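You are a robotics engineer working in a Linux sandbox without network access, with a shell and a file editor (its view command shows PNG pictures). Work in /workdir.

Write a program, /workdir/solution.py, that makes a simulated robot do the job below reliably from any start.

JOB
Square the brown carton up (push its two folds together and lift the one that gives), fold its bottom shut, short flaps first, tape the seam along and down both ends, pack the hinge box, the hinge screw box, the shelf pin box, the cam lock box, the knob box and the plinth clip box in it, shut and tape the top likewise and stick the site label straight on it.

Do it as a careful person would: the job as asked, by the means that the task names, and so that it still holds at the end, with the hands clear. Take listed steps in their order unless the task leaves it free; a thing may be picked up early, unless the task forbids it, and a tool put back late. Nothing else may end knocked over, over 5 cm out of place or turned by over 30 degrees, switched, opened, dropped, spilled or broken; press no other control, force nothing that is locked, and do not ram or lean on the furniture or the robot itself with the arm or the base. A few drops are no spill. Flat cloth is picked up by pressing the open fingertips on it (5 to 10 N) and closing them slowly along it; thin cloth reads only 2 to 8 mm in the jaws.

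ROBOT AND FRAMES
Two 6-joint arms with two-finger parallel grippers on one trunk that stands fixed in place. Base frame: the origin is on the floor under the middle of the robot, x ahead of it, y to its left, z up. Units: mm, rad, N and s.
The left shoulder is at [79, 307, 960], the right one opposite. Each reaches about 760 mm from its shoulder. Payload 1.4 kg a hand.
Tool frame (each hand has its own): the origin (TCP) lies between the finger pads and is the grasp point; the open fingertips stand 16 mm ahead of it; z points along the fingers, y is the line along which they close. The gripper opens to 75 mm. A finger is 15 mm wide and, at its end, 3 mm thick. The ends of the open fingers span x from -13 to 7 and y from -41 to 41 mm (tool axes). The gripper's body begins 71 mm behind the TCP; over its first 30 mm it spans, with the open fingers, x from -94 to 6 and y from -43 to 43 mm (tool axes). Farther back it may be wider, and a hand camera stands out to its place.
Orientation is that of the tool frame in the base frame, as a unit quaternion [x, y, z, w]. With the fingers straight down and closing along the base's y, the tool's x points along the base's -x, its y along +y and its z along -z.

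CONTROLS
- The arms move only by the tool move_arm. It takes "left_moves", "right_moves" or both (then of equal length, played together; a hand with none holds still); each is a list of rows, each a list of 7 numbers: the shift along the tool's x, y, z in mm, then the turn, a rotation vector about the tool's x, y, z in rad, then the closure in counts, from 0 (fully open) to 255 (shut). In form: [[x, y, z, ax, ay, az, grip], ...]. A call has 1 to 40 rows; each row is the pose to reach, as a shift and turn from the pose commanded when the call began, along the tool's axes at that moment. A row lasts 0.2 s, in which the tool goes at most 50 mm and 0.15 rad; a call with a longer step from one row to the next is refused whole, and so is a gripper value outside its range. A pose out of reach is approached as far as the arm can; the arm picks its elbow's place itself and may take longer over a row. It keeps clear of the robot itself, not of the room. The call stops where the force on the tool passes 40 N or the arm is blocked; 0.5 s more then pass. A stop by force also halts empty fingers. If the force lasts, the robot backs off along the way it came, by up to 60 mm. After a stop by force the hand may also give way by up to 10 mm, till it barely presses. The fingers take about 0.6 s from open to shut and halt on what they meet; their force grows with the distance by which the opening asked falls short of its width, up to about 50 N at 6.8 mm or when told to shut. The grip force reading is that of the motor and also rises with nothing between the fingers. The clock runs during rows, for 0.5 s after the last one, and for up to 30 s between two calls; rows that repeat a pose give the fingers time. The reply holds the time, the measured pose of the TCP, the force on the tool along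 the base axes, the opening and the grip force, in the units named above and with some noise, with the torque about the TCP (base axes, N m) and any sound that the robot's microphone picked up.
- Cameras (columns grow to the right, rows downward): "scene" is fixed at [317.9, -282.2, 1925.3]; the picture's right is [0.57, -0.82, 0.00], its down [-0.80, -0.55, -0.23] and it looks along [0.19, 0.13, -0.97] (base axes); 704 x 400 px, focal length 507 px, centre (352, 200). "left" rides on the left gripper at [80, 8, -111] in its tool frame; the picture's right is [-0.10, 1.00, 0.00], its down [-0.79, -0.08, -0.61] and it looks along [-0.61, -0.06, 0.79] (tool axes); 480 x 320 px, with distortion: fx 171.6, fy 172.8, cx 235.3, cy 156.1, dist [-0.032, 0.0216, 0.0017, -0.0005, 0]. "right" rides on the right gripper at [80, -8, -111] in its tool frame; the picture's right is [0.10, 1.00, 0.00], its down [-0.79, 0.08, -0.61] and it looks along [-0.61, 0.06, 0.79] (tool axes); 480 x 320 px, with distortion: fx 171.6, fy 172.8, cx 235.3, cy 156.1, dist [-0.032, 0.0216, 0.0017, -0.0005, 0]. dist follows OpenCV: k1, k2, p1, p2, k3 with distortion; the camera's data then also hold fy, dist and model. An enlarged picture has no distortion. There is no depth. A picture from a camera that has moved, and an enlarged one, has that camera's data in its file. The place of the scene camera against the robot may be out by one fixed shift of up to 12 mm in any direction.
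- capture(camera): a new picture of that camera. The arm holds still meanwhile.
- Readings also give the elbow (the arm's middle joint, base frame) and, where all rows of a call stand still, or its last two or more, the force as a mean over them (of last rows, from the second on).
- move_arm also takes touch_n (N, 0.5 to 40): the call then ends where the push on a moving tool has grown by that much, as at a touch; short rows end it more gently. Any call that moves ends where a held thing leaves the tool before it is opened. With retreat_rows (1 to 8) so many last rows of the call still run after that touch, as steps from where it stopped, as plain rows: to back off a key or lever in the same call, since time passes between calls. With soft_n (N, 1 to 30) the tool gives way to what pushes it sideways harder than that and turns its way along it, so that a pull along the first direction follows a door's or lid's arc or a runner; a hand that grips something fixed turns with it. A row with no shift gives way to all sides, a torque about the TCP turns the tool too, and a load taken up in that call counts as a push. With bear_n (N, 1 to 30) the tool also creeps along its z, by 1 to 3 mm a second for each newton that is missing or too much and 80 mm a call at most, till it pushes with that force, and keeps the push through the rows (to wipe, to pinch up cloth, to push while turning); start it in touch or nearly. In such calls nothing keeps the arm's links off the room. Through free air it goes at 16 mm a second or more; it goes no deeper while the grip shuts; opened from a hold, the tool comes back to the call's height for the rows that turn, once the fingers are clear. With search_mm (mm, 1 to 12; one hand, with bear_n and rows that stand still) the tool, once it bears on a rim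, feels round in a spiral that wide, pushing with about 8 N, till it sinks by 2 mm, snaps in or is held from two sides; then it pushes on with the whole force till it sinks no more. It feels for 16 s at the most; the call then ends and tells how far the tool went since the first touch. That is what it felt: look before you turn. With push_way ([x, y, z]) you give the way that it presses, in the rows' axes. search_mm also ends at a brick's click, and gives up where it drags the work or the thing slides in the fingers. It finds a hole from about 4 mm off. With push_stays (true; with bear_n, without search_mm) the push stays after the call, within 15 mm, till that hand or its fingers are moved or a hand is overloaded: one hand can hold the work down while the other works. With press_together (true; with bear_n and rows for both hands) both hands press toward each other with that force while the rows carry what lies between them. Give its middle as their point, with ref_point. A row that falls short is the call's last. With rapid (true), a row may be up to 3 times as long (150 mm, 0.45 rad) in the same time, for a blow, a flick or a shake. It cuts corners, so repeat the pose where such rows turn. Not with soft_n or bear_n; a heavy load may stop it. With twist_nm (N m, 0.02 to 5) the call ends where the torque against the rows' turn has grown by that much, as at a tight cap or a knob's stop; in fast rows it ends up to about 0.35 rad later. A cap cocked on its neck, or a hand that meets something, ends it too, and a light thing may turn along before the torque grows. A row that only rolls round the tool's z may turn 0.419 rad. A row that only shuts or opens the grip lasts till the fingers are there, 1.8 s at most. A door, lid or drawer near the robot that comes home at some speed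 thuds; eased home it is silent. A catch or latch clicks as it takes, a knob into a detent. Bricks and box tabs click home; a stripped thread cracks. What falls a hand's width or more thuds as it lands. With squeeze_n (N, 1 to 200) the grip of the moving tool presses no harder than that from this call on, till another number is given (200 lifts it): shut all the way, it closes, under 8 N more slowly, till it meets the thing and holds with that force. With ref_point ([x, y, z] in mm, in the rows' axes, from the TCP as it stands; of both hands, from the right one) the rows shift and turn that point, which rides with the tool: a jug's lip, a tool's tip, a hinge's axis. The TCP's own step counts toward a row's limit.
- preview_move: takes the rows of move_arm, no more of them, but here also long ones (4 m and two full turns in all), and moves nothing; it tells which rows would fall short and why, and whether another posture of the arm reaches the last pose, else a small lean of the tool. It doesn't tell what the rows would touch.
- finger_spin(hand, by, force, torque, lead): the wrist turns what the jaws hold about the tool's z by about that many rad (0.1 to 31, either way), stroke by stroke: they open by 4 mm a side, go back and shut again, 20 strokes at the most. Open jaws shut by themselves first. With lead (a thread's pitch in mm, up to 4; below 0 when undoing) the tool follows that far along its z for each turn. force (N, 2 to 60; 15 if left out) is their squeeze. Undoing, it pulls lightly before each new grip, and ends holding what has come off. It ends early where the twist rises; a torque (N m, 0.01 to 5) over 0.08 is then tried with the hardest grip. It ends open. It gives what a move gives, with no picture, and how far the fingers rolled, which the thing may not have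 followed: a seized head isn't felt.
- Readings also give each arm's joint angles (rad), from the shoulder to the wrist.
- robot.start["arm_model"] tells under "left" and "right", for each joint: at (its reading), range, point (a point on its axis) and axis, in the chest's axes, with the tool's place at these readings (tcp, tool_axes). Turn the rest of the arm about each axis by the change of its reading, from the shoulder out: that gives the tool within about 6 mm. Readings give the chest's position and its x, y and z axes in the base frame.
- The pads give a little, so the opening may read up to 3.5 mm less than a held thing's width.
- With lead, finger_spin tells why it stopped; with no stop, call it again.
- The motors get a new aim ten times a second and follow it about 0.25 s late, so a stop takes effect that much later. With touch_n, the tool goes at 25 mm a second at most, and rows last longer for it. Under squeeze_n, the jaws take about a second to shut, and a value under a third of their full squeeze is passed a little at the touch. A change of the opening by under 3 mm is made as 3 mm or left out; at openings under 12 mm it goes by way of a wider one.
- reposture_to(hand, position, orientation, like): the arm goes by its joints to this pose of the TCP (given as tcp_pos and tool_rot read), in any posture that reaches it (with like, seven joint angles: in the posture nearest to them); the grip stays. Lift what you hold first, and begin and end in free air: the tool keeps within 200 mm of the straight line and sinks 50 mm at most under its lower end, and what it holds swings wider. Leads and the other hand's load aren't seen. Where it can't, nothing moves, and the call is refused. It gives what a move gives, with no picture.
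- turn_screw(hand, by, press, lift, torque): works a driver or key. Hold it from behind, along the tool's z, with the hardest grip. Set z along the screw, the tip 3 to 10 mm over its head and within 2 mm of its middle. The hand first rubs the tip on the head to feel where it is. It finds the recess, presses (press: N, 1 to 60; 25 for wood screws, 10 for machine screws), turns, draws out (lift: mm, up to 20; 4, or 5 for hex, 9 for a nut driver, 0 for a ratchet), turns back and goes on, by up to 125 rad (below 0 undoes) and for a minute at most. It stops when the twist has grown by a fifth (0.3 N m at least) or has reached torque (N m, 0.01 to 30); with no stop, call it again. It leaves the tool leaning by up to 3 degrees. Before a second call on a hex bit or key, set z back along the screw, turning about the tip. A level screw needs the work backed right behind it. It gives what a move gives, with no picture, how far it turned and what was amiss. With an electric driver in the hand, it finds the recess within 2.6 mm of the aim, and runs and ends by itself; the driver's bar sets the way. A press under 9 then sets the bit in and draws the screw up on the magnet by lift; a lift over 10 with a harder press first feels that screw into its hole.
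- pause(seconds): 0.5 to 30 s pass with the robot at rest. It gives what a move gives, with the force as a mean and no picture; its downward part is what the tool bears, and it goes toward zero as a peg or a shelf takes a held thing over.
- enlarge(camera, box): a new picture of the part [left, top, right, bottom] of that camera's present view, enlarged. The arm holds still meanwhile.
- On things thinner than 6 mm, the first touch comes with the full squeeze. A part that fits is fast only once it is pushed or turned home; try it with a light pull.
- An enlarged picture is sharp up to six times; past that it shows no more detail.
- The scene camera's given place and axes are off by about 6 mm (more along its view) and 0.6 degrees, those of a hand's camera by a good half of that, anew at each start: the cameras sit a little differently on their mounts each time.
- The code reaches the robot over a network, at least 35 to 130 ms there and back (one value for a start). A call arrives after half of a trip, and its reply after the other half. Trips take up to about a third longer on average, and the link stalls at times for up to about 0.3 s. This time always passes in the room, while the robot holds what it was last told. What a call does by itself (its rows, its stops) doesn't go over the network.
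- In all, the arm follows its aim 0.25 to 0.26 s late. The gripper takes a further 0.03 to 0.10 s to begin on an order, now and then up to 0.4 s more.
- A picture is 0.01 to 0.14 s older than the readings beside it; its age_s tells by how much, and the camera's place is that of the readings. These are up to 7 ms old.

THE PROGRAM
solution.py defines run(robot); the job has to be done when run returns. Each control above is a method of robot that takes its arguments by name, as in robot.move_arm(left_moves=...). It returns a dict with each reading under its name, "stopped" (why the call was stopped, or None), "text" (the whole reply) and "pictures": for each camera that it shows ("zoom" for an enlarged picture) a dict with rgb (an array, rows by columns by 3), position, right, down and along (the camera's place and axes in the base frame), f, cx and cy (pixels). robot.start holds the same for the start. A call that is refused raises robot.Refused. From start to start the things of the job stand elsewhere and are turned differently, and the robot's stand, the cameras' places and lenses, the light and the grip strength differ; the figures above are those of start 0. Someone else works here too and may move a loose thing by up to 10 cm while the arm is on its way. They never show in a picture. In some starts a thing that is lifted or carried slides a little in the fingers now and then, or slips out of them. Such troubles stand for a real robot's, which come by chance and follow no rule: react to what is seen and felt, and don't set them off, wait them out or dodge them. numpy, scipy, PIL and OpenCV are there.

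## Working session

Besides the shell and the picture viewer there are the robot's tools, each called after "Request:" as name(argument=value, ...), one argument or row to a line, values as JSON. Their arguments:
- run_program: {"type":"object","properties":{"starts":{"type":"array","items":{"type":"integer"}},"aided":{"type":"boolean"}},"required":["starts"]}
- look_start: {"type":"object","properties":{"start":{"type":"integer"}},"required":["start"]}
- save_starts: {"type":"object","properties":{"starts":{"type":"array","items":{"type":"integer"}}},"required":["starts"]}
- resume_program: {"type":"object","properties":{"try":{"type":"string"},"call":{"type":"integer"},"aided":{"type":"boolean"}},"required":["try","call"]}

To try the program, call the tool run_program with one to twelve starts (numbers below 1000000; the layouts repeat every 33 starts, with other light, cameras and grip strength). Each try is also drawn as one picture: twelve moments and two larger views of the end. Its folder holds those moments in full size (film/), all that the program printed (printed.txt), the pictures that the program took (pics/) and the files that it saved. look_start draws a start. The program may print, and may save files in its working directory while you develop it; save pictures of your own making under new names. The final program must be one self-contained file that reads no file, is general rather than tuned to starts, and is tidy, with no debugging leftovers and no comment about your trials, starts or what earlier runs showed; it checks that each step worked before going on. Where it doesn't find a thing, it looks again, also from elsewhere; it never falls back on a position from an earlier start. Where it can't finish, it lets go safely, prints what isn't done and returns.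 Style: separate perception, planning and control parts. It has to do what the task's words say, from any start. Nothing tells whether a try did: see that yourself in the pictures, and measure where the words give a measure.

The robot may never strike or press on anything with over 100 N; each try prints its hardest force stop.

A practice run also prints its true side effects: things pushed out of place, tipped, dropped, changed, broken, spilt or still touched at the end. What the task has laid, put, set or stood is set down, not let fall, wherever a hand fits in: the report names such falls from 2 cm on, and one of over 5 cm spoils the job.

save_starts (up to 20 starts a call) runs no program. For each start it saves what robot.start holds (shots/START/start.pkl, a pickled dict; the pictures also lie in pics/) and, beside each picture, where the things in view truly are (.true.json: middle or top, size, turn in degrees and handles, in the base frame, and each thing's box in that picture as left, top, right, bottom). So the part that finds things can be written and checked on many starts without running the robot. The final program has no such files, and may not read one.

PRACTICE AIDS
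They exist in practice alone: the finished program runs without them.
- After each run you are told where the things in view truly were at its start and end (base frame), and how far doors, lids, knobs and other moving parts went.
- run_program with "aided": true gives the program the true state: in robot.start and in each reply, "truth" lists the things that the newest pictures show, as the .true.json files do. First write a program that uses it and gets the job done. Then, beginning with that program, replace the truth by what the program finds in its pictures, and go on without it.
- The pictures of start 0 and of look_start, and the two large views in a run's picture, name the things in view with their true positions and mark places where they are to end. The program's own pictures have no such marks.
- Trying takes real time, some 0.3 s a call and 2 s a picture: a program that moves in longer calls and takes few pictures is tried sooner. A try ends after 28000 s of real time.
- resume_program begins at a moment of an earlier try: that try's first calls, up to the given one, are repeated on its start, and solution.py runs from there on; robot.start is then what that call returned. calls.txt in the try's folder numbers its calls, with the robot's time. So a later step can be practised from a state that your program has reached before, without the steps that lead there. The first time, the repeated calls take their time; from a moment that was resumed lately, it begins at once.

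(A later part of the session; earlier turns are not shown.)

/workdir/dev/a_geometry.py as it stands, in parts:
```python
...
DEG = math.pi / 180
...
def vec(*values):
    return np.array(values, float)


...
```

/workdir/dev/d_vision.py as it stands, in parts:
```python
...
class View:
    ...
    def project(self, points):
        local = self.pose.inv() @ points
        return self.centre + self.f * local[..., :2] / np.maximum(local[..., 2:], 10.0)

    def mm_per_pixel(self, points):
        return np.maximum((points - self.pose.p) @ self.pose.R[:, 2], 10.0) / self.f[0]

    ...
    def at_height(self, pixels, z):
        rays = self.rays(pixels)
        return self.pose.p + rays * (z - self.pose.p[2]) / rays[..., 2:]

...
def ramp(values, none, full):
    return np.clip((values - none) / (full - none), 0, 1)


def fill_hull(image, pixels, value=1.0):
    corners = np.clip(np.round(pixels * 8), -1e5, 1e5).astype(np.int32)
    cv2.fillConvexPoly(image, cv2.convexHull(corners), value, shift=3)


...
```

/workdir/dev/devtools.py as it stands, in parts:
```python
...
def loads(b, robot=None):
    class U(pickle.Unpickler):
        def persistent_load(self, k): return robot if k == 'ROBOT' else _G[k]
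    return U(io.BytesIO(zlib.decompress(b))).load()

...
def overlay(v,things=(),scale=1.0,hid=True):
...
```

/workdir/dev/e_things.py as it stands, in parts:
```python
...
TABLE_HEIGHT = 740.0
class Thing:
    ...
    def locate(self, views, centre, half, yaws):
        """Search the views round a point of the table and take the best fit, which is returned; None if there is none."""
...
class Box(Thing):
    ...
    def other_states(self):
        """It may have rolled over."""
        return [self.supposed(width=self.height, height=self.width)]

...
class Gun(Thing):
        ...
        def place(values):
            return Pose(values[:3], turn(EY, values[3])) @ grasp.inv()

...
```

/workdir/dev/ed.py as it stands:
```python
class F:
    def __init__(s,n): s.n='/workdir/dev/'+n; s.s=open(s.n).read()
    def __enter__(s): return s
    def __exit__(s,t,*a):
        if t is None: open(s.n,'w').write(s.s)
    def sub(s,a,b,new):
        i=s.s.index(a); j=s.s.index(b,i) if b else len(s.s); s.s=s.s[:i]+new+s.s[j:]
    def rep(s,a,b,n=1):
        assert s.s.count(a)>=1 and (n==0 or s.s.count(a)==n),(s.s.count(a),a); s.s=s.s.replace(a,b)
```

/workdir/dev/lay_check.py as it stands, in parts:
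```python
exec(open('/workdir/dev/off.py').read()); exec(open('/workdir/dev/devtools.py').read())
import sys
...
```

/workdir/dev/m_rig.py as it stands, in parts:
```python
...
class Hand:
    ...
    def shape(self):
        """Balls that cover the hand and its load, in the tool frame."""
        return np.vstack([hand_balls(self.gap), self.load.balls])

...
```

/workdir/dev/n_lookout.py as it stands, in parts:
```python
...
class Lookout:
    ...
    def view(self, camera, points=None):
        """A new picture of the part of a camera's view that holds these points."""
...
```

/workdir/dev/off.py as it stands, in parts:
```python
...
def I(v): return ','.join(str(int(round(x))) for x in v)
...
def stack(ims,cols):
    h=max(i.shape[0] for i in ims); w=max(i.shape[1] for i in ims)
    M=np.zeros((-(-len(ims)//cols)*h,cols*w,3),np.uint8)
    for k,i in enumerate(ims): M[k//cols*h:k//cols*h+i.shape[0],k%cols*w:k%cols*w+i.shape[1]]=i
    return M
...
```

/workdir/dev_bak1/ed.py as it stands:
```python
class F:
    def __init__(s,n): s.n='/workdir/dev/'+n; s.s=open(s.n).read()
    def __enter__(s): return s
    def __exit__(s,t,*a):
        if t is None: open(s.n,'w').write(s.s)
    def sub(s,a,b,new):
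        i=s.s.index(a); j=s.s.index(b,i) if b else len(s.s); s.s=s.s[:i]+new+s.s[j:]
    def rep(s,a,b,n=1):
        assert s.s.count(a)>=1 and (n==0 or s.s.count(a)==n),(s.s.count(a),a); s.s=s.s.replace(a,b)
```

```bash
cd /workdir; python3 - <<'E'
import cv2,numpy as np
fs=['079_start10/saw_0437','079_start10/saw_0447','079_start9/saw_0307','079_start9/saw_0349','079_start11/saw_0379']
ims=[cv2.imread(f'runs/{f}.jpg') for f in fs]; W=max(i.shape[1] for i in ims)
cv2.imwrite('/tmp/m.png',cv2.resize(np.vstack([np.pad(i,((0,0),(0,W-i.shape[1]),(0,0))) for i in ims]),None,fx=.8,fy=.8,interpolation=cv2.INTER_AREA))
E
cat dev/d_vision.py; sed -n 1,135p dev/e_things.py
```

```text
# ======================================================================================
# Perception: pictures, colours and the fitting of shapes to them
# ======================================================================================

class View:
    """A picture with its camera; white is the colour that the table has in it."""

    def __init__(self, picture, camera="scene", read=None):
        self.camera, self.read = camera, read
        self.rgb = np.ascontiguousarray(picture["rgb"], np.uint8)
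        axes = np.column_stack([picture["right"], picture["down"], picture["along"]])
        self.pose = self.told = Pose(picture["position"], Rotation.from_matrix(axes).as_matrix())
        self.f = vec(picture["f"], picture.get("fy", picture["f"]))
        self.centre = vec(picture["cx"], picture["cy"]) - 0.5
        self.size = vec(self.rgb.shape[1], self.rgb.shape[0])
        self.white = vec(150, 150, 150)
        self.hidden = np.zeros(self.rgb.shape[:2], np.float32)

    def project(self, points):
        local = self.pose.inv() @ points
        return self.centre + self.f * local[..., :2] / np.maximum(local[..., 2:], 10.0)

    def mm_per_pixel(self, points):
        return np.maximum((points - self.pose.p) @ self.pose.R[:, 2], 10.0) / self.f[0]

    def rays(self, pixels):
        flat = (np.asarray(pixels, float) - self.centre) / self.f
        return np.concatenate([flat, np.ones(flat.shape[:-1] + (1,))], -1) @ self.pose.R.T

    def at_height(self, pixels, z):
        rays = self.rays(pixels)
        return self.pose.p + rays * (z - self.pose.p[2]) / rays[..., 2:]

    def box_round(self, points):
        """The part of the picture, in its own proportions, that holds these points."""
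        pixels = self.project(np.asarray(points, float))
        low, high = np.clip(pixels.min(0), 0, self.size), np.clip(pixels.max(0), 0, self.size)
        half = self.size / 2 * float(np.clip(((high - low) / self.size).max(), 1 / 6, 1))
        middle = np.clip((low + high) / 2, half, self.size - half)
        return np.concatenate([middle - half, middle + half]).round()

    def hide(self, parts):
        """Mark as not seen what the hull of each group of balls covers."""
        for balls in parts:
            ahead = balls[(self.pose.inv() @ balls[:, :3])[:, 2] > balls[:, 3]]
            rims = [Pose.aimed(ball[:3], ball[:3] - self.pose.p, self.pose.R[:, 0]) @ ring(ball[3] + 2)
                    for ball in ahead]
            if rims:
                fill_hull(self.hidden, self.project(np.vstack(rims)))

    def tone(self):
        """Redness, blueness and lightness against the table."""
        logs = np.log((cv2.GaussianBlur(self.rgb.astype(np.float32), (0, 0), 0.7) + 8) / (self.white + 8))
        return logs[..., 0] - logs[..., 1], logs[..., 2] - logs[..., 1], logs[..., 1]

    def likeness(self, *colours):
        """From 0 to 1: how much each pixel looks like one of these colours."""
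        red, blue, light = self.tone
        found = []
        for colour in colours:
            grey = ramp(np.hypot(red, blue), 0.2, 0.1)
            if colour == "black":
                found.append(grey * ramp(light, -0.5, -0.9))
            elif colour == "white":
                found.append(grey * ramp(light, 0.0, 0.25))
            else:
                against = (red + 1j * blue) / complex(*COLOURS[colour])
                found.append(ramp(against.real, 0.25, 0.75) * ramp(against.real, 1.9, 1.5)
                             * ramp(np.abs(np.angle(against)), 0.4, 0.2))
        return np.max(found, 0).astype(np.float32)


COLOURS = {"brown": (0.19, -0.26), "blue": (-0.2, 0.34), "red": (0.69, -0.06), "yellow": (0.165, -0.83),
           "green": (-0.245, -0.235), "orange": (0.54, -0.44), "amber": (0.385, -0.67), "scarlet": (0.94, -0.08)}


def ramp(values, none, full):
    return np.clip((values - none) / (full - none), 0, 1)


def fill_hull(image, pixels, value=1.0):
    corners = np.clip(np.round(pixels * 8), -1e5, 1e5).astype(np.int32)
    cv2.fillConvexPoly(image, cv2.convexHull(corners), value, shift=3)


def sample(image, pixels, outside=0.0):
    """The image's values at a table of pixel places."""
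    pixels = np.asarray(pixels, np.float32)
    return cv2.remap(image, pixels[..., 0], pixels[..., 1], cv2.INTER_LINEAR, borderValue=outside)


def plane_grid(frame, half, step):
    """Points of a frame's xy plane: rows follow y and columns x."""
    x, y = np.meshgrid(*(np.arange(-round(h / step), round(h / step) + 1) * step for h in half))
    return frame @ np.stack([x, y, np.zeros_like(x)], -1)


def layers(solids):
    """Convex solids cut into a few level layers: the height of each, and the outlines in it."""
    clouds = [np.vstack([(solid[:, None] * share + solid * (1 - share)).reshape(-1, 3) for share in (0, 0.2, 0.4)])
              for solid in solids]
    low, high = np.vstack(solids)[:, 2].min() - 0.1, np.vstack(solids)[:, 2].max() + 0.1
    bounds = np.linspace(low, high, 1 + int(np.clip((high - low) / 12, 1, 6)))
    for bottom, top in zip(bounds, bounds[1:]):
        parts = [cloud[(cloud[:, 2] >= bottom) & (cloud[:, 2] <= top), :2] for cloud in clouds]
        yield (bottom + top) / 2, [cv2.convexHull(part.astype(np.float32))[:, 0] for part in parts if len(part)]


def search_shape(sights, solids, centre, half, yaws, step):
    """Scored level frames, best first, at which the solids cover much evidence and have little round them."""
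    span = int(np.linalg.norm(np.vstack(solids)[:, :2], axis=1).max() / step) + 5
    scores = []
    for height, outlines in layers(solids):
        points = plane_grid(Pose(centre + EZ * height), np.add(half, span * step), step)
        votes = voters = 0
        for view, evidence in sights:
            pixels = view.project(points)
            seen = 1 - sample(view.hidden, pixels, 1.0)
            votes, voters = votes + seen * (sample(evidence, pixels) - 0.4), voters + seen
        votes = votes / np.maximum(voters, max(1.0, len(sights) / 3))
        scores.append([])
        for yaw in yaws:
            inside = np.zeros((2 * span + 1,) * 2, np.float32)
            for outline in outlines:
                fill_hull(inside, outline @ turn(EZ, yaw)[:2, :2].T / step + span)
            around = cv2.dilate(inside, np.ones((7, 7), np.uint8)) - inside
            kernel = inside / max(inside.sum(), 1) - 0.5 * around / max(around.sum(), 1)
            scores[-1].append(cv2.filter2D(votes, -1, kernel, borderType=cv2.BORDER_CONSTANT)[span:-span, span:-span])
    found = []
    for yaw, table in zip(yaws, np.mean(scores, 0)):
        _, score, _, place = cv2.minMaxLoc(table)
        shift = (place - (vec(*table.shape[::-1]) - 1) / 2) * step
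        found.append((score, Pose.flat(*(centre[:2] + shift), centre[2], yaw)))
    return sorted(found, key=lambda entry: -entry[0])


class Marks:
    """Points along the outline of convex solids, and where the evidence ends near each of them."""

    def __init__(self, view, evidence, solids, reach, spacing):
        self.view = view
        corners = np.vstack(solids)
        pixels, cover = view.project(corners), np.zeros_like(view.hidden)
        ends, shares, first = [(0, 1)], [0.5], 0
        for solid in solids:
            own = pixels[first:first + len(solid)]
            fill_hull(cover, own)
            hull = cv2.convexHull(own.astype(np.float32), returnPoints=False)[:, 0] + first
            for a, b in zip(hull, np.roll(hull, -1)):
                length = np.linalg.norm(pixels[b] - pixels[a]) * view.mm_per_pixel(corners[a])
                count = min(round(length / spacing), 60)
                ends += [(a, b)] * count
                shares += [(k + 0.5) / count for k in range(count)]
            first += len(solid)
        self.ends, self.shares = np.array(ends), np.array(shares)[:, None]
        points = self.points(corners)
        along = pixels[self.ends[:, 1]] - pixels[self.ends[:, 0]]
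        normals = along[:, ::-1] * (1, -1) / (np.linalg.norm(along, axis=1, keepdims=True) + 1e-9)
        marks, scale = view.project(points), view.mm_per_pixel(points)[:, None]
        offsets = np.arange(-reach - 4, reach + 4.1, 0.5)
        lines = marks[:, None] + (normals / scale)[:, None] * offsets[:, None]
        covered = sample(view.hidden, lines, 1.0) > 0.1
        keep = (sample(cover, (marks + 2.5 * normals)[None])[0] < 0.5) & (scale[:, 0] * view.f[0] > 40)
        keep &= ~covered[:, np.abs(offsets) <= 3].any(1) & (np.arange(len(keep)) > 0)
        falls = -ndimage.gaussian_filter1d(sample(evidence, lines), 2.5, axis=1, order=1) * 6.3
        falls[ndimage.maximum_filter1d(covered, 9, axis=1)] = 0
        peaks = falls * (falls == ndimage.maximum_filter1d(falls, 5, axis=1))
        best = np.argmax(peaks * (1 - 0.5 * np.abs(offsets) / (reach + 2)), axis=1)[keep]
        crest = np.maximum(falls[keep] - 0.7 * falls[keep, best, None], 1e-9) * (np.abs(offsets - offsets[best, None]) < 3)
        self.ends, self.shares, self.normals = self.ends[keep], self.shares[keep], (normals * scale)[keep]
        self.found = np.sum(lines[keep] * crest[..., None], 1) / crest.sum(1, keepdims=True)
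        self.strong = falls[keep, best] > 0.25

    def points(self, corners):
        return corners[self.ends[:, 0]] * (1 - self.shares) + corners[self.ends[:, 1]] * self.shares

    def misses(self, corners):
        """How many millimetres the outline of these corners lies outside each clear edge."""
        return np.sum((self.view.project(self.points(corners)) - self.found) * self.normals, 1)[self.strong]


Fit = collections.namedtuple("Fit", "values agreement spread")


def fit_shape(sights, solids_of, values, leeway, reaches=(10, 5, 3), spacing=8.0):
    """Adjust a shape's values till its outline lies on the evidence in each (view, evidence) pair.

    The fit tells the share of the visible outline that agrees, and how well each value is known.
    """
    start = values = np.array(values, float)
    leeway = np.array(leeway, float)
    for reach in reaches:
        solids = solids_of(values)
        marks = [Marks(view, evidence, solids, reach, spacing) for view, evidence in sights]

        def misses(trial):
            corners = np.vstack(solids_of(trial))
            return np.concatenate([mark.misses(corners) for mark in marks])

        missed = misses(values)
        slopes = np.column_stack([misses(values + nudge) - missed for nudge in np.diag(leeway) / 100]) * 100
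        step, knowledge = robust_step(slopes, missed, (values - start) / leeway, max(1.0, reach / 4))
        values = values + step * leeway
    agreeing = np.sum(np.abs(misses(values)) < 2.5) / max(sum(len(mark.strong) for mark in marks), 12)
    return Fit(values, agreeing, np.sqrt(np.diag(np.linalg.inv(knowledge))) * leeway)


def robust_step(slopes, misses, strays, tolerance):
    """The step that removes the misses, outliers aside, and keeps the values near their prior."""
    step = np.zeros(len(strays))
    for widening in (4, 2, 1, 1):
        weights = 0.25 / (1 + ((misses + slopes @ step) / (tolerance * widening)) ** 2)
        knowledge = slopes.T @ (slopes * weights[:, None]) + np.eye(len(step))
        step = -np.linalg.solve(knowledge, slopes.T @ (weights * misses) + strays)
    return step, knowledge


# ======================================================================================
# Perception: the things of the job
# ======================================================================================

TABLE_HEIGHT = 740.0


class Thing:
    """Something on the table. Its place is a level frame on the table, or None while unknown."""

    colours = ()
    spacing, grid, enough = 4.0, 3.0, 0.45
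    turns = np.arange(-48, 49, 8) * DEG
    loose, taken_from, other_states = True, None, ()

    def __init__(self, name, solids=()):
        self.name, self.shape, self.place = name, list(solids), None

    @property
    def home(self):
        return self.taken_from or self.place

    def solids(self):
        """Convex solids, as corners in the frame of its place, that make up what is seen of it."""
        return self.shape

    def corners(self):
        return self.place @ np.vstack(self.solids())

    def blocks(self):
        corners = np.vstack(self.solids())
        return [Block(self.place, corners.min(0), corners.max(0))]

    def supposed(self, **changes):
        """A copy of it as it would be after these changes."""
        twin = copy.copy(self)
        vars(twin).update(changes)
        return twin

    def evidence(self, view):
        return view.likeness(*self.colours)

    def fit(self, sights, frame):
        def solids_of(values):
            return [Pose.flat(*values[:2], frame.p[2], values[2]) @ solid for solid in self.solids()]
        return fit_shape(sights, solids_of, (*frame.p[:2], frame.yaw), (30, 30, 0.5), spacing=self.spacing)

    def adopt(self, values, height):
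        self.place = Pose.flat(*values[:2], height, values[2])

    def sights(self, views):
        return [(view, self.evidence(view)) for view in views]

    def spot(self, views, centre, half, yaws):
        """Search a wide part of the table and take the best match as its rough place; False if there is none."""
        score, place = search_shape(self.sights(views), self.solids(), centre, half, yaws, 1.5 * self.grid)[0]
        self.place = place if score > 0.0 else None
        self.last = round(score, 2)  # dev
        return self.place is not None

    def locate(self, views, centre, half, yaws):
        """Search the views round a point of the table and take the best fit, which is returned; None if there is none."""
        sights = self.sights(views)
        found = search_shape(sights, self.solids(), centre, half, yaws, self.grid)
        fits = [self.fit(sights, frame) for score, frame in found[:3] if score > 0.05]
        last = [round(float(x), 2) for x in (found[0][0], *[fit.agreement for fit in fits])]; was = self.place  # dev
        best = max(fits, key=lambda fit: fit.agreement, default=None)
        if best:
            self.adopt(best.values, centre[2])
            last += [round(best.spread[:2].max(), 1)] * bool(best.spread[:2].max() > 1.5)  # dev
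        seen(self, was, views, last, fits)  # dev
        return best


class Box(Thing):
    """A small printed box with rounded edges; x lies along its length."""

    KINDS = (("hinge box", "blue", (78, 52, 36)), ("hinge screw box", "red", (70, 46, 32)),
             ("shelf pin box", "yellow", (62, 42, 28)), ("cam lock box", "green", (74, 50, 34)),
             ("knob box", "black", (76, 46, 38)), ("plinth clip box", "orange", (68, 44, 34)))
    WEIGHT, SQUEEZE = 1.0, 16.0
    turns = np.arange(-90, 90, 15) * DEG

    def __init__(self, name, colour, size):
        super().__init__(name)
        self.colours, self.lookalikes = (colour,), []
        self.length, self.width, self.height = size

    @property
    def other_states(self):
        """It may have rolled over."""
        return [self.supposed(width=self.height, height=self.width)]

    def solids(self):
        half = vec(self.length, self.width, self.height) / 2 - 0.75
        return [cuboid(-half, half) + EZ * self.height / 2]

    def evidence(self, view):
        """Its colour, with the gaps that its print leaves filled."""
        colour = super().evidence(view)
        for corners in self.lookalikes:
            fill_hull(colour, view.project(corners), 0.0)
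        filled = np.zeros_like(colour)
        for outline in cv2.findContours((colour > 0.6).astype(np.uint8), cv2.RETR_EXTERNAL, cv2.CHAIN_APPROX_SIMPLE)[0]:
            middle, radius = cv2.minEnclosingCircle(outline)
            if radius * view.mm_per_pixel(view.at_height(middle, TABLE_HEIGHT + 30)) < 70:
                fill_hull(filled, outline[:, 0], 0.8)
        return np.maximum(colour, filled)

    def ends(self):
        """Its place, and the same turned end for end."""
        return self.place, self.place @ Pose.flat(0, 0, 0, math.pi)

    def load(self, place):
        """The box as the load of a hand in whose tool frame it has this place."""
        radius = self.height / 2 + 3
        centres = np.array(list(itertools.product((-1, 0, 1), (-1, 1), [0]))) * (vec(self.length, self.width, 0) / 2 - 14)
        return Load(placed(place, balls_at(centres + EZ * self.height / 2, radius)), self.WEIGHT, place @ (EZ * self.height / 2))

    def missing_from(self, view):
        """True if its place is open to view and it isn't there."""
        pixels = view.project(plane_grid(self.place.moved(EZ * self.height), (self.length / 2.5, self.width / 2.5), 4))
        seen = sample(view.hidden, pixels, 1.0) < 0.5
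        return seen.mean() > 0.3 and sample(self.evidence(view), pixels)[seen].mean() < 0.45


class Carton(Thing):
    """The carton. In its own frame y runs along the seam and z toward the end being worked on.

    While it lies, that end faces the robot. Its spread is the angle between its walls, and its
    flaps are the angles of the left, right, near and far flap of that end.
    """
```

View /tmp/m.png

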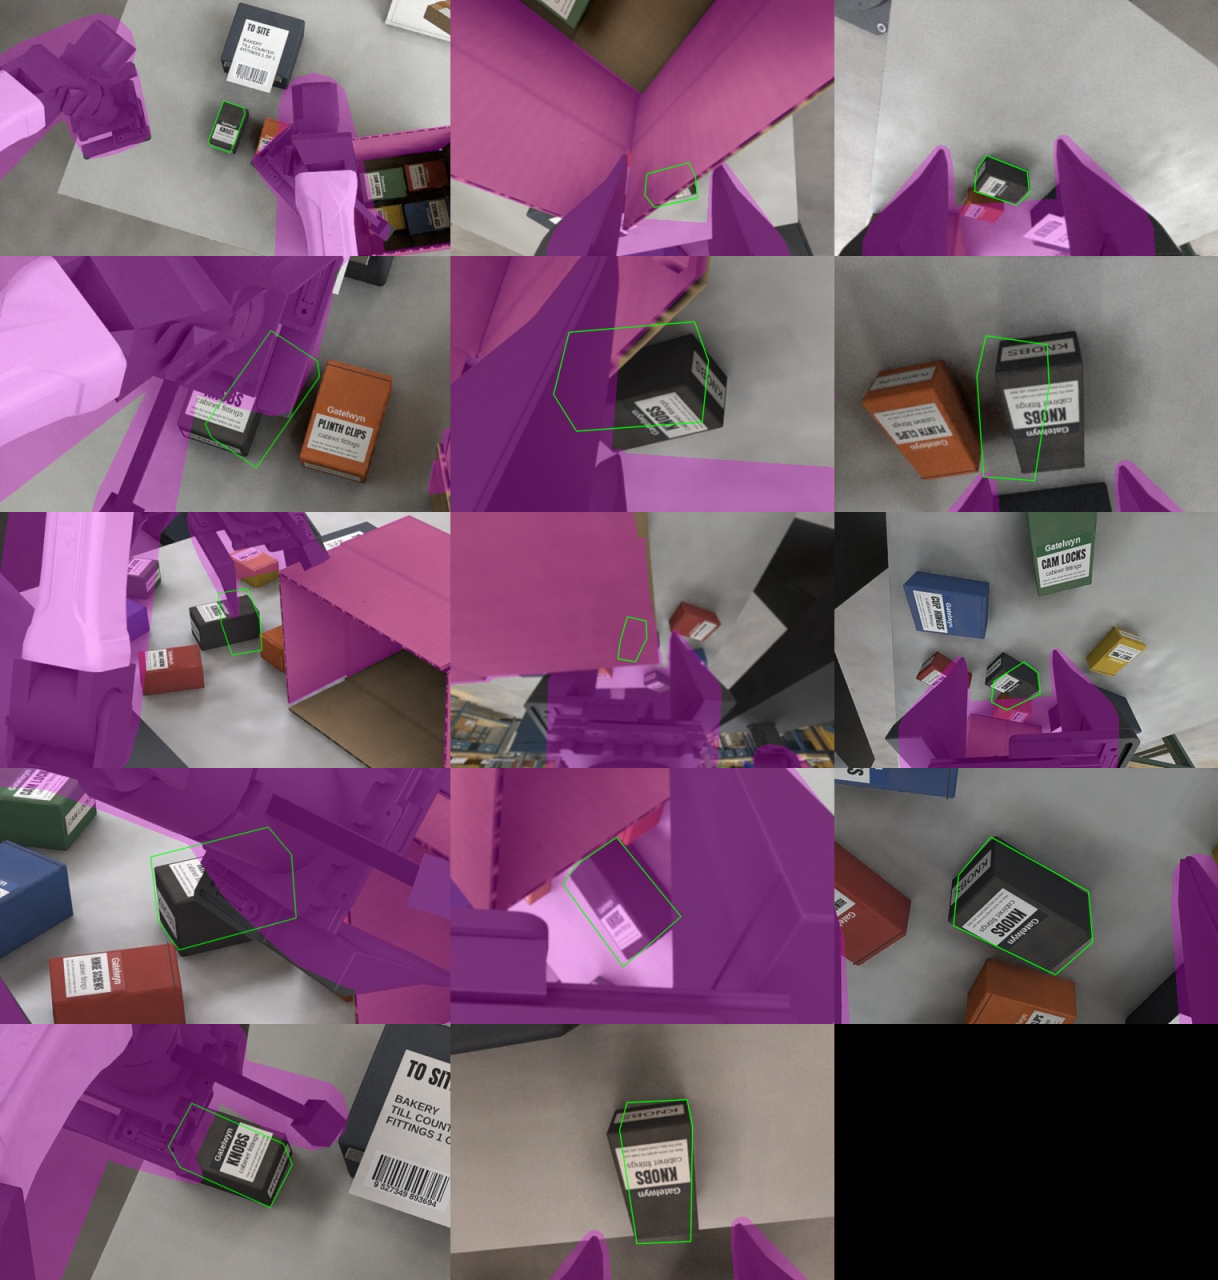

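```bash
cd /workdir; grep -H "saw knob box" runs/*/log.txt | sed 's/\/log.txt:\[/ /; s/\].*//' | uniq | awk '{printf "%s/saw_%04d.pkl\n",$1,$2}' | while read f; do [ -f $f ] && echo $f; done > /tmp/knobs.txt; wc -l /tmp/knobs.txt; cut -d/ -f2 /tmp/knobs.txt | uniq -c | tr '\n' ' '; cat dev/off.py; sed -n 1,75p dev/c_space.py; cp runs/079_start9/saw_0349.jpg /tmp/m.jpg
```

```text
69 /tmp/knobs.txt
      3 065_start7       3 069_start4       2 069_start6       3 073_start1       5 073_start2       3 073_start3       3 073_start8       1 079_start1      21 079_start10       6 079_start11       7 079_start5      12 079_start9 # offline helpers
import glob,json,pickle,os,sys,time
for _p in sorted(glob.glob('/workdir/dev/[a-z]_*.py')): exec(compile(open(_p).read(),_p,'exec'))
np.set_printoptions(precision=1, suppress=True, linewidth=170)
def I(v): return ','.join(str(int(round(x))) for x in v)
def load(path):
    j=json.load(open(path[:-4]+'.json')); j['rgb']=cv2.imread(path)[...,::-1]
    return View(j)
def rect(v,frame,ur,vr,res,grid=10):
    """picture of the frame's xy plane: x to the right, y down"""
    us=np.arange(ur[0],ur[1],res);vs=np.arange(vr[0],vr[1],res)
    U,V=np.meshgrid(us,vs); px=v.project(frame@np.stack([U,V,U*0],-1)).astype('f4')
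    im=cv2.remap(v.rgb[...,::-1].copy(),px[...,0],px[...,1],cv2.INTER_CUBIC)
    if grid:
      for u in range(int(math.ceil(ur[0]/grid))*grid,int(ur[1]),grid):
        for w in range(int(math.ceil(vr[0]/grid))*grid,int(vr[1]),grid):
            c=(int(round((u-ur[0])/res)),int(round((w-vr[0])/res)))
            big=u%(5*grid)==0 and w%(5*grid)==0
            cv2.circle(im,c,2 if big else 1,(0,0,255) if big else (255,80,0),-1)
            if big: cv2.putText(im,f'{u},{w}',(c[0]+2,c[1]-3),0,0.35,(0,200,0),1)
    return im
def stack(ims,cols):
    h=max(i.shape[0] for i in ims); w=max(i.shape[1] for i in ims)
    M=np.zeros((-(-len(ims)//cols)*h,cols*w,3),np.uint8)
    for k,i in enumerate(ims): M[k//cols*h:k//cols*h+i.shape[0],k%cols*w:k%cols*w+i.shape[1]]=i
    return M
def truth(s):
    T={}
    for c in ('left','right','scene'): T.update({t['name']:t for t in json.load(open(f'/workdir/shots/{s}/pics/000_{c}.true.json'))['things']})
    return T
def flat_truth(s):
    T=truth(s)
    if 'brown carton' in T: t=T['brown carton']; return Pose.flat(*t['centre'][:2],740,(t['yaw']+90)*DEG)
    for n,off in (('back wall',170),('left wall',-35)):
        if 'brown carton '+n in T:
            t=T['brown carton '+n]; a=t['axis']; return Pose.flat(*t['centre'][:2],740,math.atan2(-a[1],-a[0])).stepped((0,off,0))
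    t=T['brown carton inside']; return Pose.flat(*t['top'][:2],740,(t['yaw']+90)*DEG).stepped((45,0,0))
exec(compile(open('/workdir/dev/devtools.py').read(),'devtools','exec'))
if 'Job' not in globals():
    class Job: pass
def views(s,run='051'): return loads(open(f'/workdir/runs/{run}_start{s}/views.pkl','rb').read())


# ======================================================================================
# Planning: room for the arms, and ways through it
# ======================================================================================

class Block:
    """An obstacle in the shape of a box."""

    def __init__(self, frame, low, high):
        self.pose, self.half = frame.stepped(np.add(low, high) / 2), np.subtract(high, low) / 2


FINGER_BALLS = np.array([(4, 13, 3), (-4, 13, 3), (3, -3, 4), (-22, -3, 4), (0, -22, 7), (-38, -22, 7),
                         (-4, -46, 12), (-35, -48, 14), (-60, -48, 13), (-84, -52, 11)], float)
HAND_BALLS = np.array([(-44, 0, -90, 32), (-44, 0, -125, 32), (-12, 24, -74, 19), (-12, -24, -74, 19),
                       (-77, 24, -74, 19), (-77, -24, -74, 19), (-80, 0, -88, 16),
                       (10, 0, -112, 12), (45, 0, -112, 12), (80, 0, -112, 21)], float)


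def hand_balls(gap):
    """Balls (x, y, z, radius) that cover a hand, in its tool frame; the fingertips come first."""
    x, z, radius = np.repeat(FINGER_BALLS, 2, axis=0).T
    y = (gap / 2 + radius) * np.tile([1, -1], len(FINGER_BALLS))
    return np.vstack([np.column_stack([x, y, z, radius]), HAND_BALLS])


def placed(pose, balls):
    return np.column_stack([pose @ balls[:, :3], balls[:, 3]])


LINK_BALLS = ((1, np.array([(0, 0, 180, 44), (0, 0, 264, 50)])),
              (2, np.array([(40, 20, 58, 42), (40, -20, 58, 42), (95, 0, 52, 52), (145, 0, 55, 46), (195, 0, 58, 42),
                            (245, 0, 60, 45)])),
              (3, np.array([(74, 0, 0, 40), (74, 0, 65, 42)])))


def arm_balls(arm, q, hand):
    """Balls that cover an arm and what its hand is made of or holds, in the base frame."""
    frames, tool = arm.chain(q)
    return np.vstack([placed(tool, hand)] + [placed(frames[joint], balls) for joint, balls in LINK_BALLS])


def arm_parts(arm, q, tool, gap):
    """Groups of balls whose hulls hide what lies behind an arm; the fingers and the palm come first."""
    frames, hand = arm.chain(q)[0], placed(tool, hand_balls(gap))
    upper, fore, wrist = (placed(frames[joint], balls) for joint, balls in LINK_BALLS)
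    return [hand[0:20:2], hand[1:20:2], hand[12:27], hand[27:], np.vstack([hand[20:22], wrist[:1]]),
            np.vstack([wrist, fore[-1:]]), np.vstack([fore, upper[-1:]]), np.vstack([upper, (*arm.base, 55)])]


def balls_at(points, radius):
    return np.column_stack([points, np.full(len(points), radius)])


class Obstacles:
    """Blocks and balls to keep clear of."""

    def __init__(self, blocks, balls=None):
        self.axes = np.array([block.pose.R for block in blocks])
        self.shifts = np.array([[block.pose.p @ block.pose.R] for block in blocks])
        self.halves, self.balls = np.array([[block.half] for block in blocks]), balls

    def gaps(self, balls):
        """The distance of each ball from the nearest obstacle."""
        beyond = np.abs(balls[:, :3] @ self.axes - self.shifts) - self.halves
        gaps = (np.linalg.norm(np.maximum(beyond, 0), axis=-1) + np.minimum(beyond.max(-1), 0)).min(0)
        if self.balls is not None:
            gaps = np.minimum(gaps, (spatial.distance.cdist(balls[:, :3], self.balls[:, :3]) - self.balls[:, 3]).min(1))
        return gaps - balls[:, 3]


def plan_way(arm, start, goal, hand, obstacles, margin):
    """Tool poses along a free way by the joints; near its ends it may be as tight as they are."""
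    ends = [arm.joints(start), arm.joints(goal)]
```

View /tmp/m.jpg

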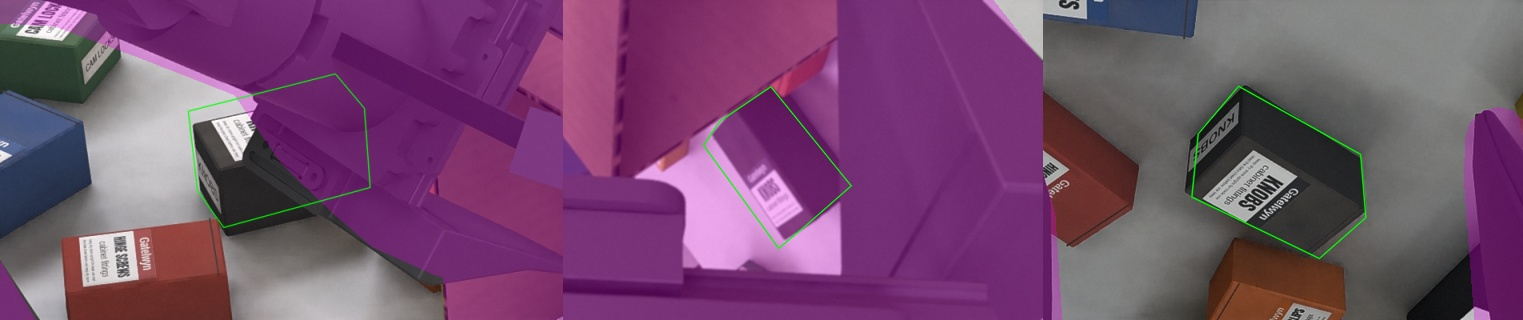

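```bash
cd /workdir/dev; python3 - <<'E'
from ed import F
with F('e_things.py') as f:
    f.rep('''        self.colours, self.lookalikes = (colour,), []
''','''        self.colours = (colour,)
''')
    f.rep('''        for corners in self.lookalikes:
            fill_hull(colour, view.project(corners), 0.0)
        filled = np.zeros_like(colour)
''','''        filled = np.zeros_like(colour)
''')
    f.rep('''

class Carton(Thing):''','''

class DarkBox(Box):
    """The black box. Shadows can be as dark, but their edges are soft."""

    lookalikes = ()

    def evidence(self, view):
        """Darkness against the table round it, unclipped so that sharp edges stand out, with its print filled in."""
        red, blue, light = view.tone
        grey = ramp(np.hypot(red, blue), 0.25, 0.12)
        table = np.percentile(np.append(light[(grey > 0.9) & (view.hidden < 0.5)], 0), 70)
        dark = (grey * np.clip(np.clip(table, -0.5, 0) - light, 0, 1.6)).astype(np.float32)
        for corners in self.lookalikes:
            fill_hull(dark, view.project(corners), 0.0)
        filled = np.zeros_like(dark)
        for level in (0.3, 0.6):
            for outline in cv2.findContours((dark > level).astype(np.uint8), cv2.RETR_LIST, cv2.CHAIN_APPROX_SIMPLE)[0]:
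                if cv2.contourArea(outline, oriented=True) > 0 and self.radius(view, outline) < 32:
                    fill_hull(filled, outline[:, 0], 0.9)
        return np.maximum(dark, filled)


class Carton(Thing):''')
    f.rep('''            middle, radius = cv2.minEnclosingCircle(outline)
            if radius * view.mm_per_pixel(view.at_height(middle, TABLE_HEIGHT + 30)) < 70:
                fill_hull(filled, outline[:, 0], 0.8)
        return np.maximum(colour, filled)
''','''            if self.radius(view, outline) < 70:
                fill_hull(filled, outline[:, 0], 0.8)
        return np.maximum(colour, filled)

    @staticmethod
    def radius(view, outline):
        """How large an outline in a view is at the height of the boxes."""
        middle, radius = cv2.minEnclosingCircle(outline)
        return radius * view.mm_per_pixel(view.at_height(middle, TABLE_HEIGHT + 30))
''')
E
grep -n "Box(" [a-z]_*.py; sed -n '/^class World/,$p' e_things.py
cat > /tmp/k.py <<'E'
exec(open('/workdir/dev/off.py').read())
seen=lambda *a:None
ims=[];out=[]
for f in open('/tmp/knobs.txt').read().split():
    t,vs=loads(open('/workdir/'+f,'rb').read())
    if t.name!='knob box': continue
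    b=DarkBox('knob box','black',(76,46,38)); b.place=t.place; b.lookalikes=t.lookalikes
    wide=np.linalg.norm(np.subtract(*vs[0].at_height([(0,200),(704,200)],740)))>400
    for v in vs: v.hidden=cv2.dilate(v.hidden,np.ones((2*int(3/v.mm_per_pixel(b.place.p))+1,)*2)) if v.camera=='scene' else v.hidden
    r,turns=(140,b.turns) if wide else (25,vec(0,-6,6)*DEG)
    o=b.other_states[0]; fo=o.locate(vs,t.place.p,(r,r),t.place.yaw+turns)
    fit=b.locate(vs,t.place.p,(r,r),t.place.yaw+turns)
    out.append(f"{f[5:8]}_{f.split('start')[1][:2].strip('/')}_{f[-7:-4]}{'W' if wide else ' '} "+(f'{fit.agreement:.2f}/{fo.agreement if fo else 0:.2f} {I((b.place.p-t.place.p)[:2])}' if fit else 'none'))
    if not fit or fit.agreement<0.75:
        row=[np.hstack([overlay(v,[b],130/v.size[1]),cv2.resize(cv2.cvtColor((b.evidence(v)*150).astype('u1'),cv2.COLOR_GRAY2BGR),None,fx=130/v.size[1],fy=130/v.size[1],interpolation=cv2.INTER_AREA)]) for v in vs]
        ims.append(cv2.putText(np.hstack(row),out[-1],(2,12),0,.45,(0,255,255)))
print(' | '.join(out))
if ims: cv2.imwrite('/tmp/m.png',stack(ims[:11],1))
E
OMP_NUM_THREADS=1 timeout 500 python3 /tmp/k.py
```

```text
e_things.py:77:class Box(Thing):
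e_things.py:132:class DarkBox(Box):
e_things.py:391:        self.boxes = [Box(*kind) for kind in Box.KINDS]
class World:
    """What is known of the table and the things on it."""

    STAND = (Block(Pose(), (-70, -410, 800), (170, 410, 892)), Block(Pose(), (-70, -35, 800), (0, 35, 1800)),
             Block(Pose(), (5, 245, 870), (115, 355, 990)), Block(Pose(), (5, -355, 870), (115, -245, 990)))

    def __init__(self):
        self.height, self.edge = TABLE_HEIGHT, 170.0
        self.carton, self.gun, self.label, self.card = Carton(), Gun(), Label(), Card()
        self.boxes = [Box(*kind) for kind in Box.KINDS]
        self.surveyed = False

    def things(self):
        things = (self.carton, self.gun, self.label, self.card, *self.boxes)
        return [thing for thing in things if thing.place and thing.loose]

    def loose_boxes(self):
        return [box for box in self.boxes if box.loose]

    def blocks(self, *without):
        """Everything that the arms have to keep clear of; before the survey, all that might be there."""
        table, names = Pose((0, 0, self.height)), [thing.name for thing in without]
        blocks = [Block(table, (170, -1100, -60), (1100, 700, 0 if self.surveyed else 95)), *self.STAND]
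        if self.label.place:
            blocks += [Block(self.label.home, *Label.FEEDER)]
        if not self.card.place:
            blocks += [Block(table, (580, -600, 0), (1000, 150, 280))]
        return blocks + [block for thing in self.things() if thing.name not in names for block in thing.blocks()]
065_7_363  1.00/0.54 0,1 | 065_7_371  1.00/0.60 -1,-2 | 065_7_376  0.94/0.77 1,0 | 069_4_404  0.99/0.58 0,1 | 069_4_412  1.00/0.59 1,-4 | 069_4_417  0.99/0.67 0,-2 | 069_6_397  1.00/0.63 0,2 | 069_6_399W 0.57/0.30 -12,-27 | 073_1_402  0.94/0.62 0,1 | 073_1_410  1.00/0.65 -1,-2 | 073_1_415  1.00/0.74 1,1 | 073_2_093  1.00/0.34 1,1 | 073_2_281  none | 073_2_416  1.00/0.57 -1,-1 | 073_2_424  0.97/0.59 2,-5 | 073_2_429  0.98/0.68 0,1 | 073_3_384  0.98/0.50 0,-1 | 073_3_392  1.00/0.54 4,3 | 073_3_397  0.96/0.70 -1,0 | 073_8_389W 0.84/0.45 -1,2 | 073_8_397W 1.00/0.50 3,1 | 073_8_402W 0.99/0.67 0,0 | 079_1_094  0.88/0.62 0,0 | 079_10_277  1.00/1.00 -1,0 | 079_10_289  0.36/0.41 -3,-12 | 079_10_291W 0.35/0.36 -2,-9 | 079_10_297W 0.37/0.35 -2,-9 | 079_10_302W 0.36/0.26 1,-6 | 079_10_424  0.86/0.47 -4,-2 | 079_10_426W 0.36/0.38 -20,-15 | 079_10_432W 0.32/0.31 1,-15 | 079_10_437W 0.86/0.62 -2,-1 | 079_10_447  0.90/0.63 -1,-2 | 079_10_450W 0.41/0.41 -17,-16 | 079_10_455W 0.35/0.30 6,-14 | 079_10_460W 0.87/0.65 0,-1 | 079_10_470  0.88/0.61 -1,-2 | 079_10_473W 0.45/0.45 -17,-16 | 079_10_478W 0.36/0.29 -2,-8 | 079_10_483W 0.84/0.60 0,-1 | 079_10_493  0.85/0.59 -1,-3 | 079_10_496W 0.38/0.41 -17,-16 | 079_10_501W 0.37/0.27 -2,-8 | 079_10_506W 0.87/0.64 0,-1 | 079_11_379  0.94/0.57 0,0 | 079_11_381W 0.86/0.56 0,0 | 079_11_388W 0.86/0.53 0,3 | 079_11_399  0.94/0.47 1,-4 | 079_11_408  0.84/0.65 1,0 | 079_11_413  0.93/0.61 -1,2 | 079_5_306  0.85/0.66 1,1 | 079_5_318  0.80/0.77 -1,0 | 079_5_320W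 0.81/0.71 -1,1 | 079_5_325W 0.38/0.33 9,-11 | 079_5_449  0.86/0.50 0,-1 | 079_5_457  0.99/0.60 -2,0 | 079_5_462  0.89/0.64 -1,-1 | 079_9_300  0.48/0.84 -20,-37 | 079_9_301W 0.48/0.44 -19,-38 | 079_9_307W 0.34/0.37 10,-14 | 079_9_321  0.87/0.56 1,0 | 079_9_323W 0.86/0.57 1,0 | 079_9_329W 0.90/0.38 0,-1 | 079_9_334W 0.89/0.24 1,0 | 079_9_349  0.88/0.60 0,2 | 079_9_352W 0.46/0.60 -9,17 | 079_9_523  0.29/0.27 -21,-31 | 079_9_526W 0.47/0.39 -52,-51 | 079_9_535  0.95/0.58 0,0
```

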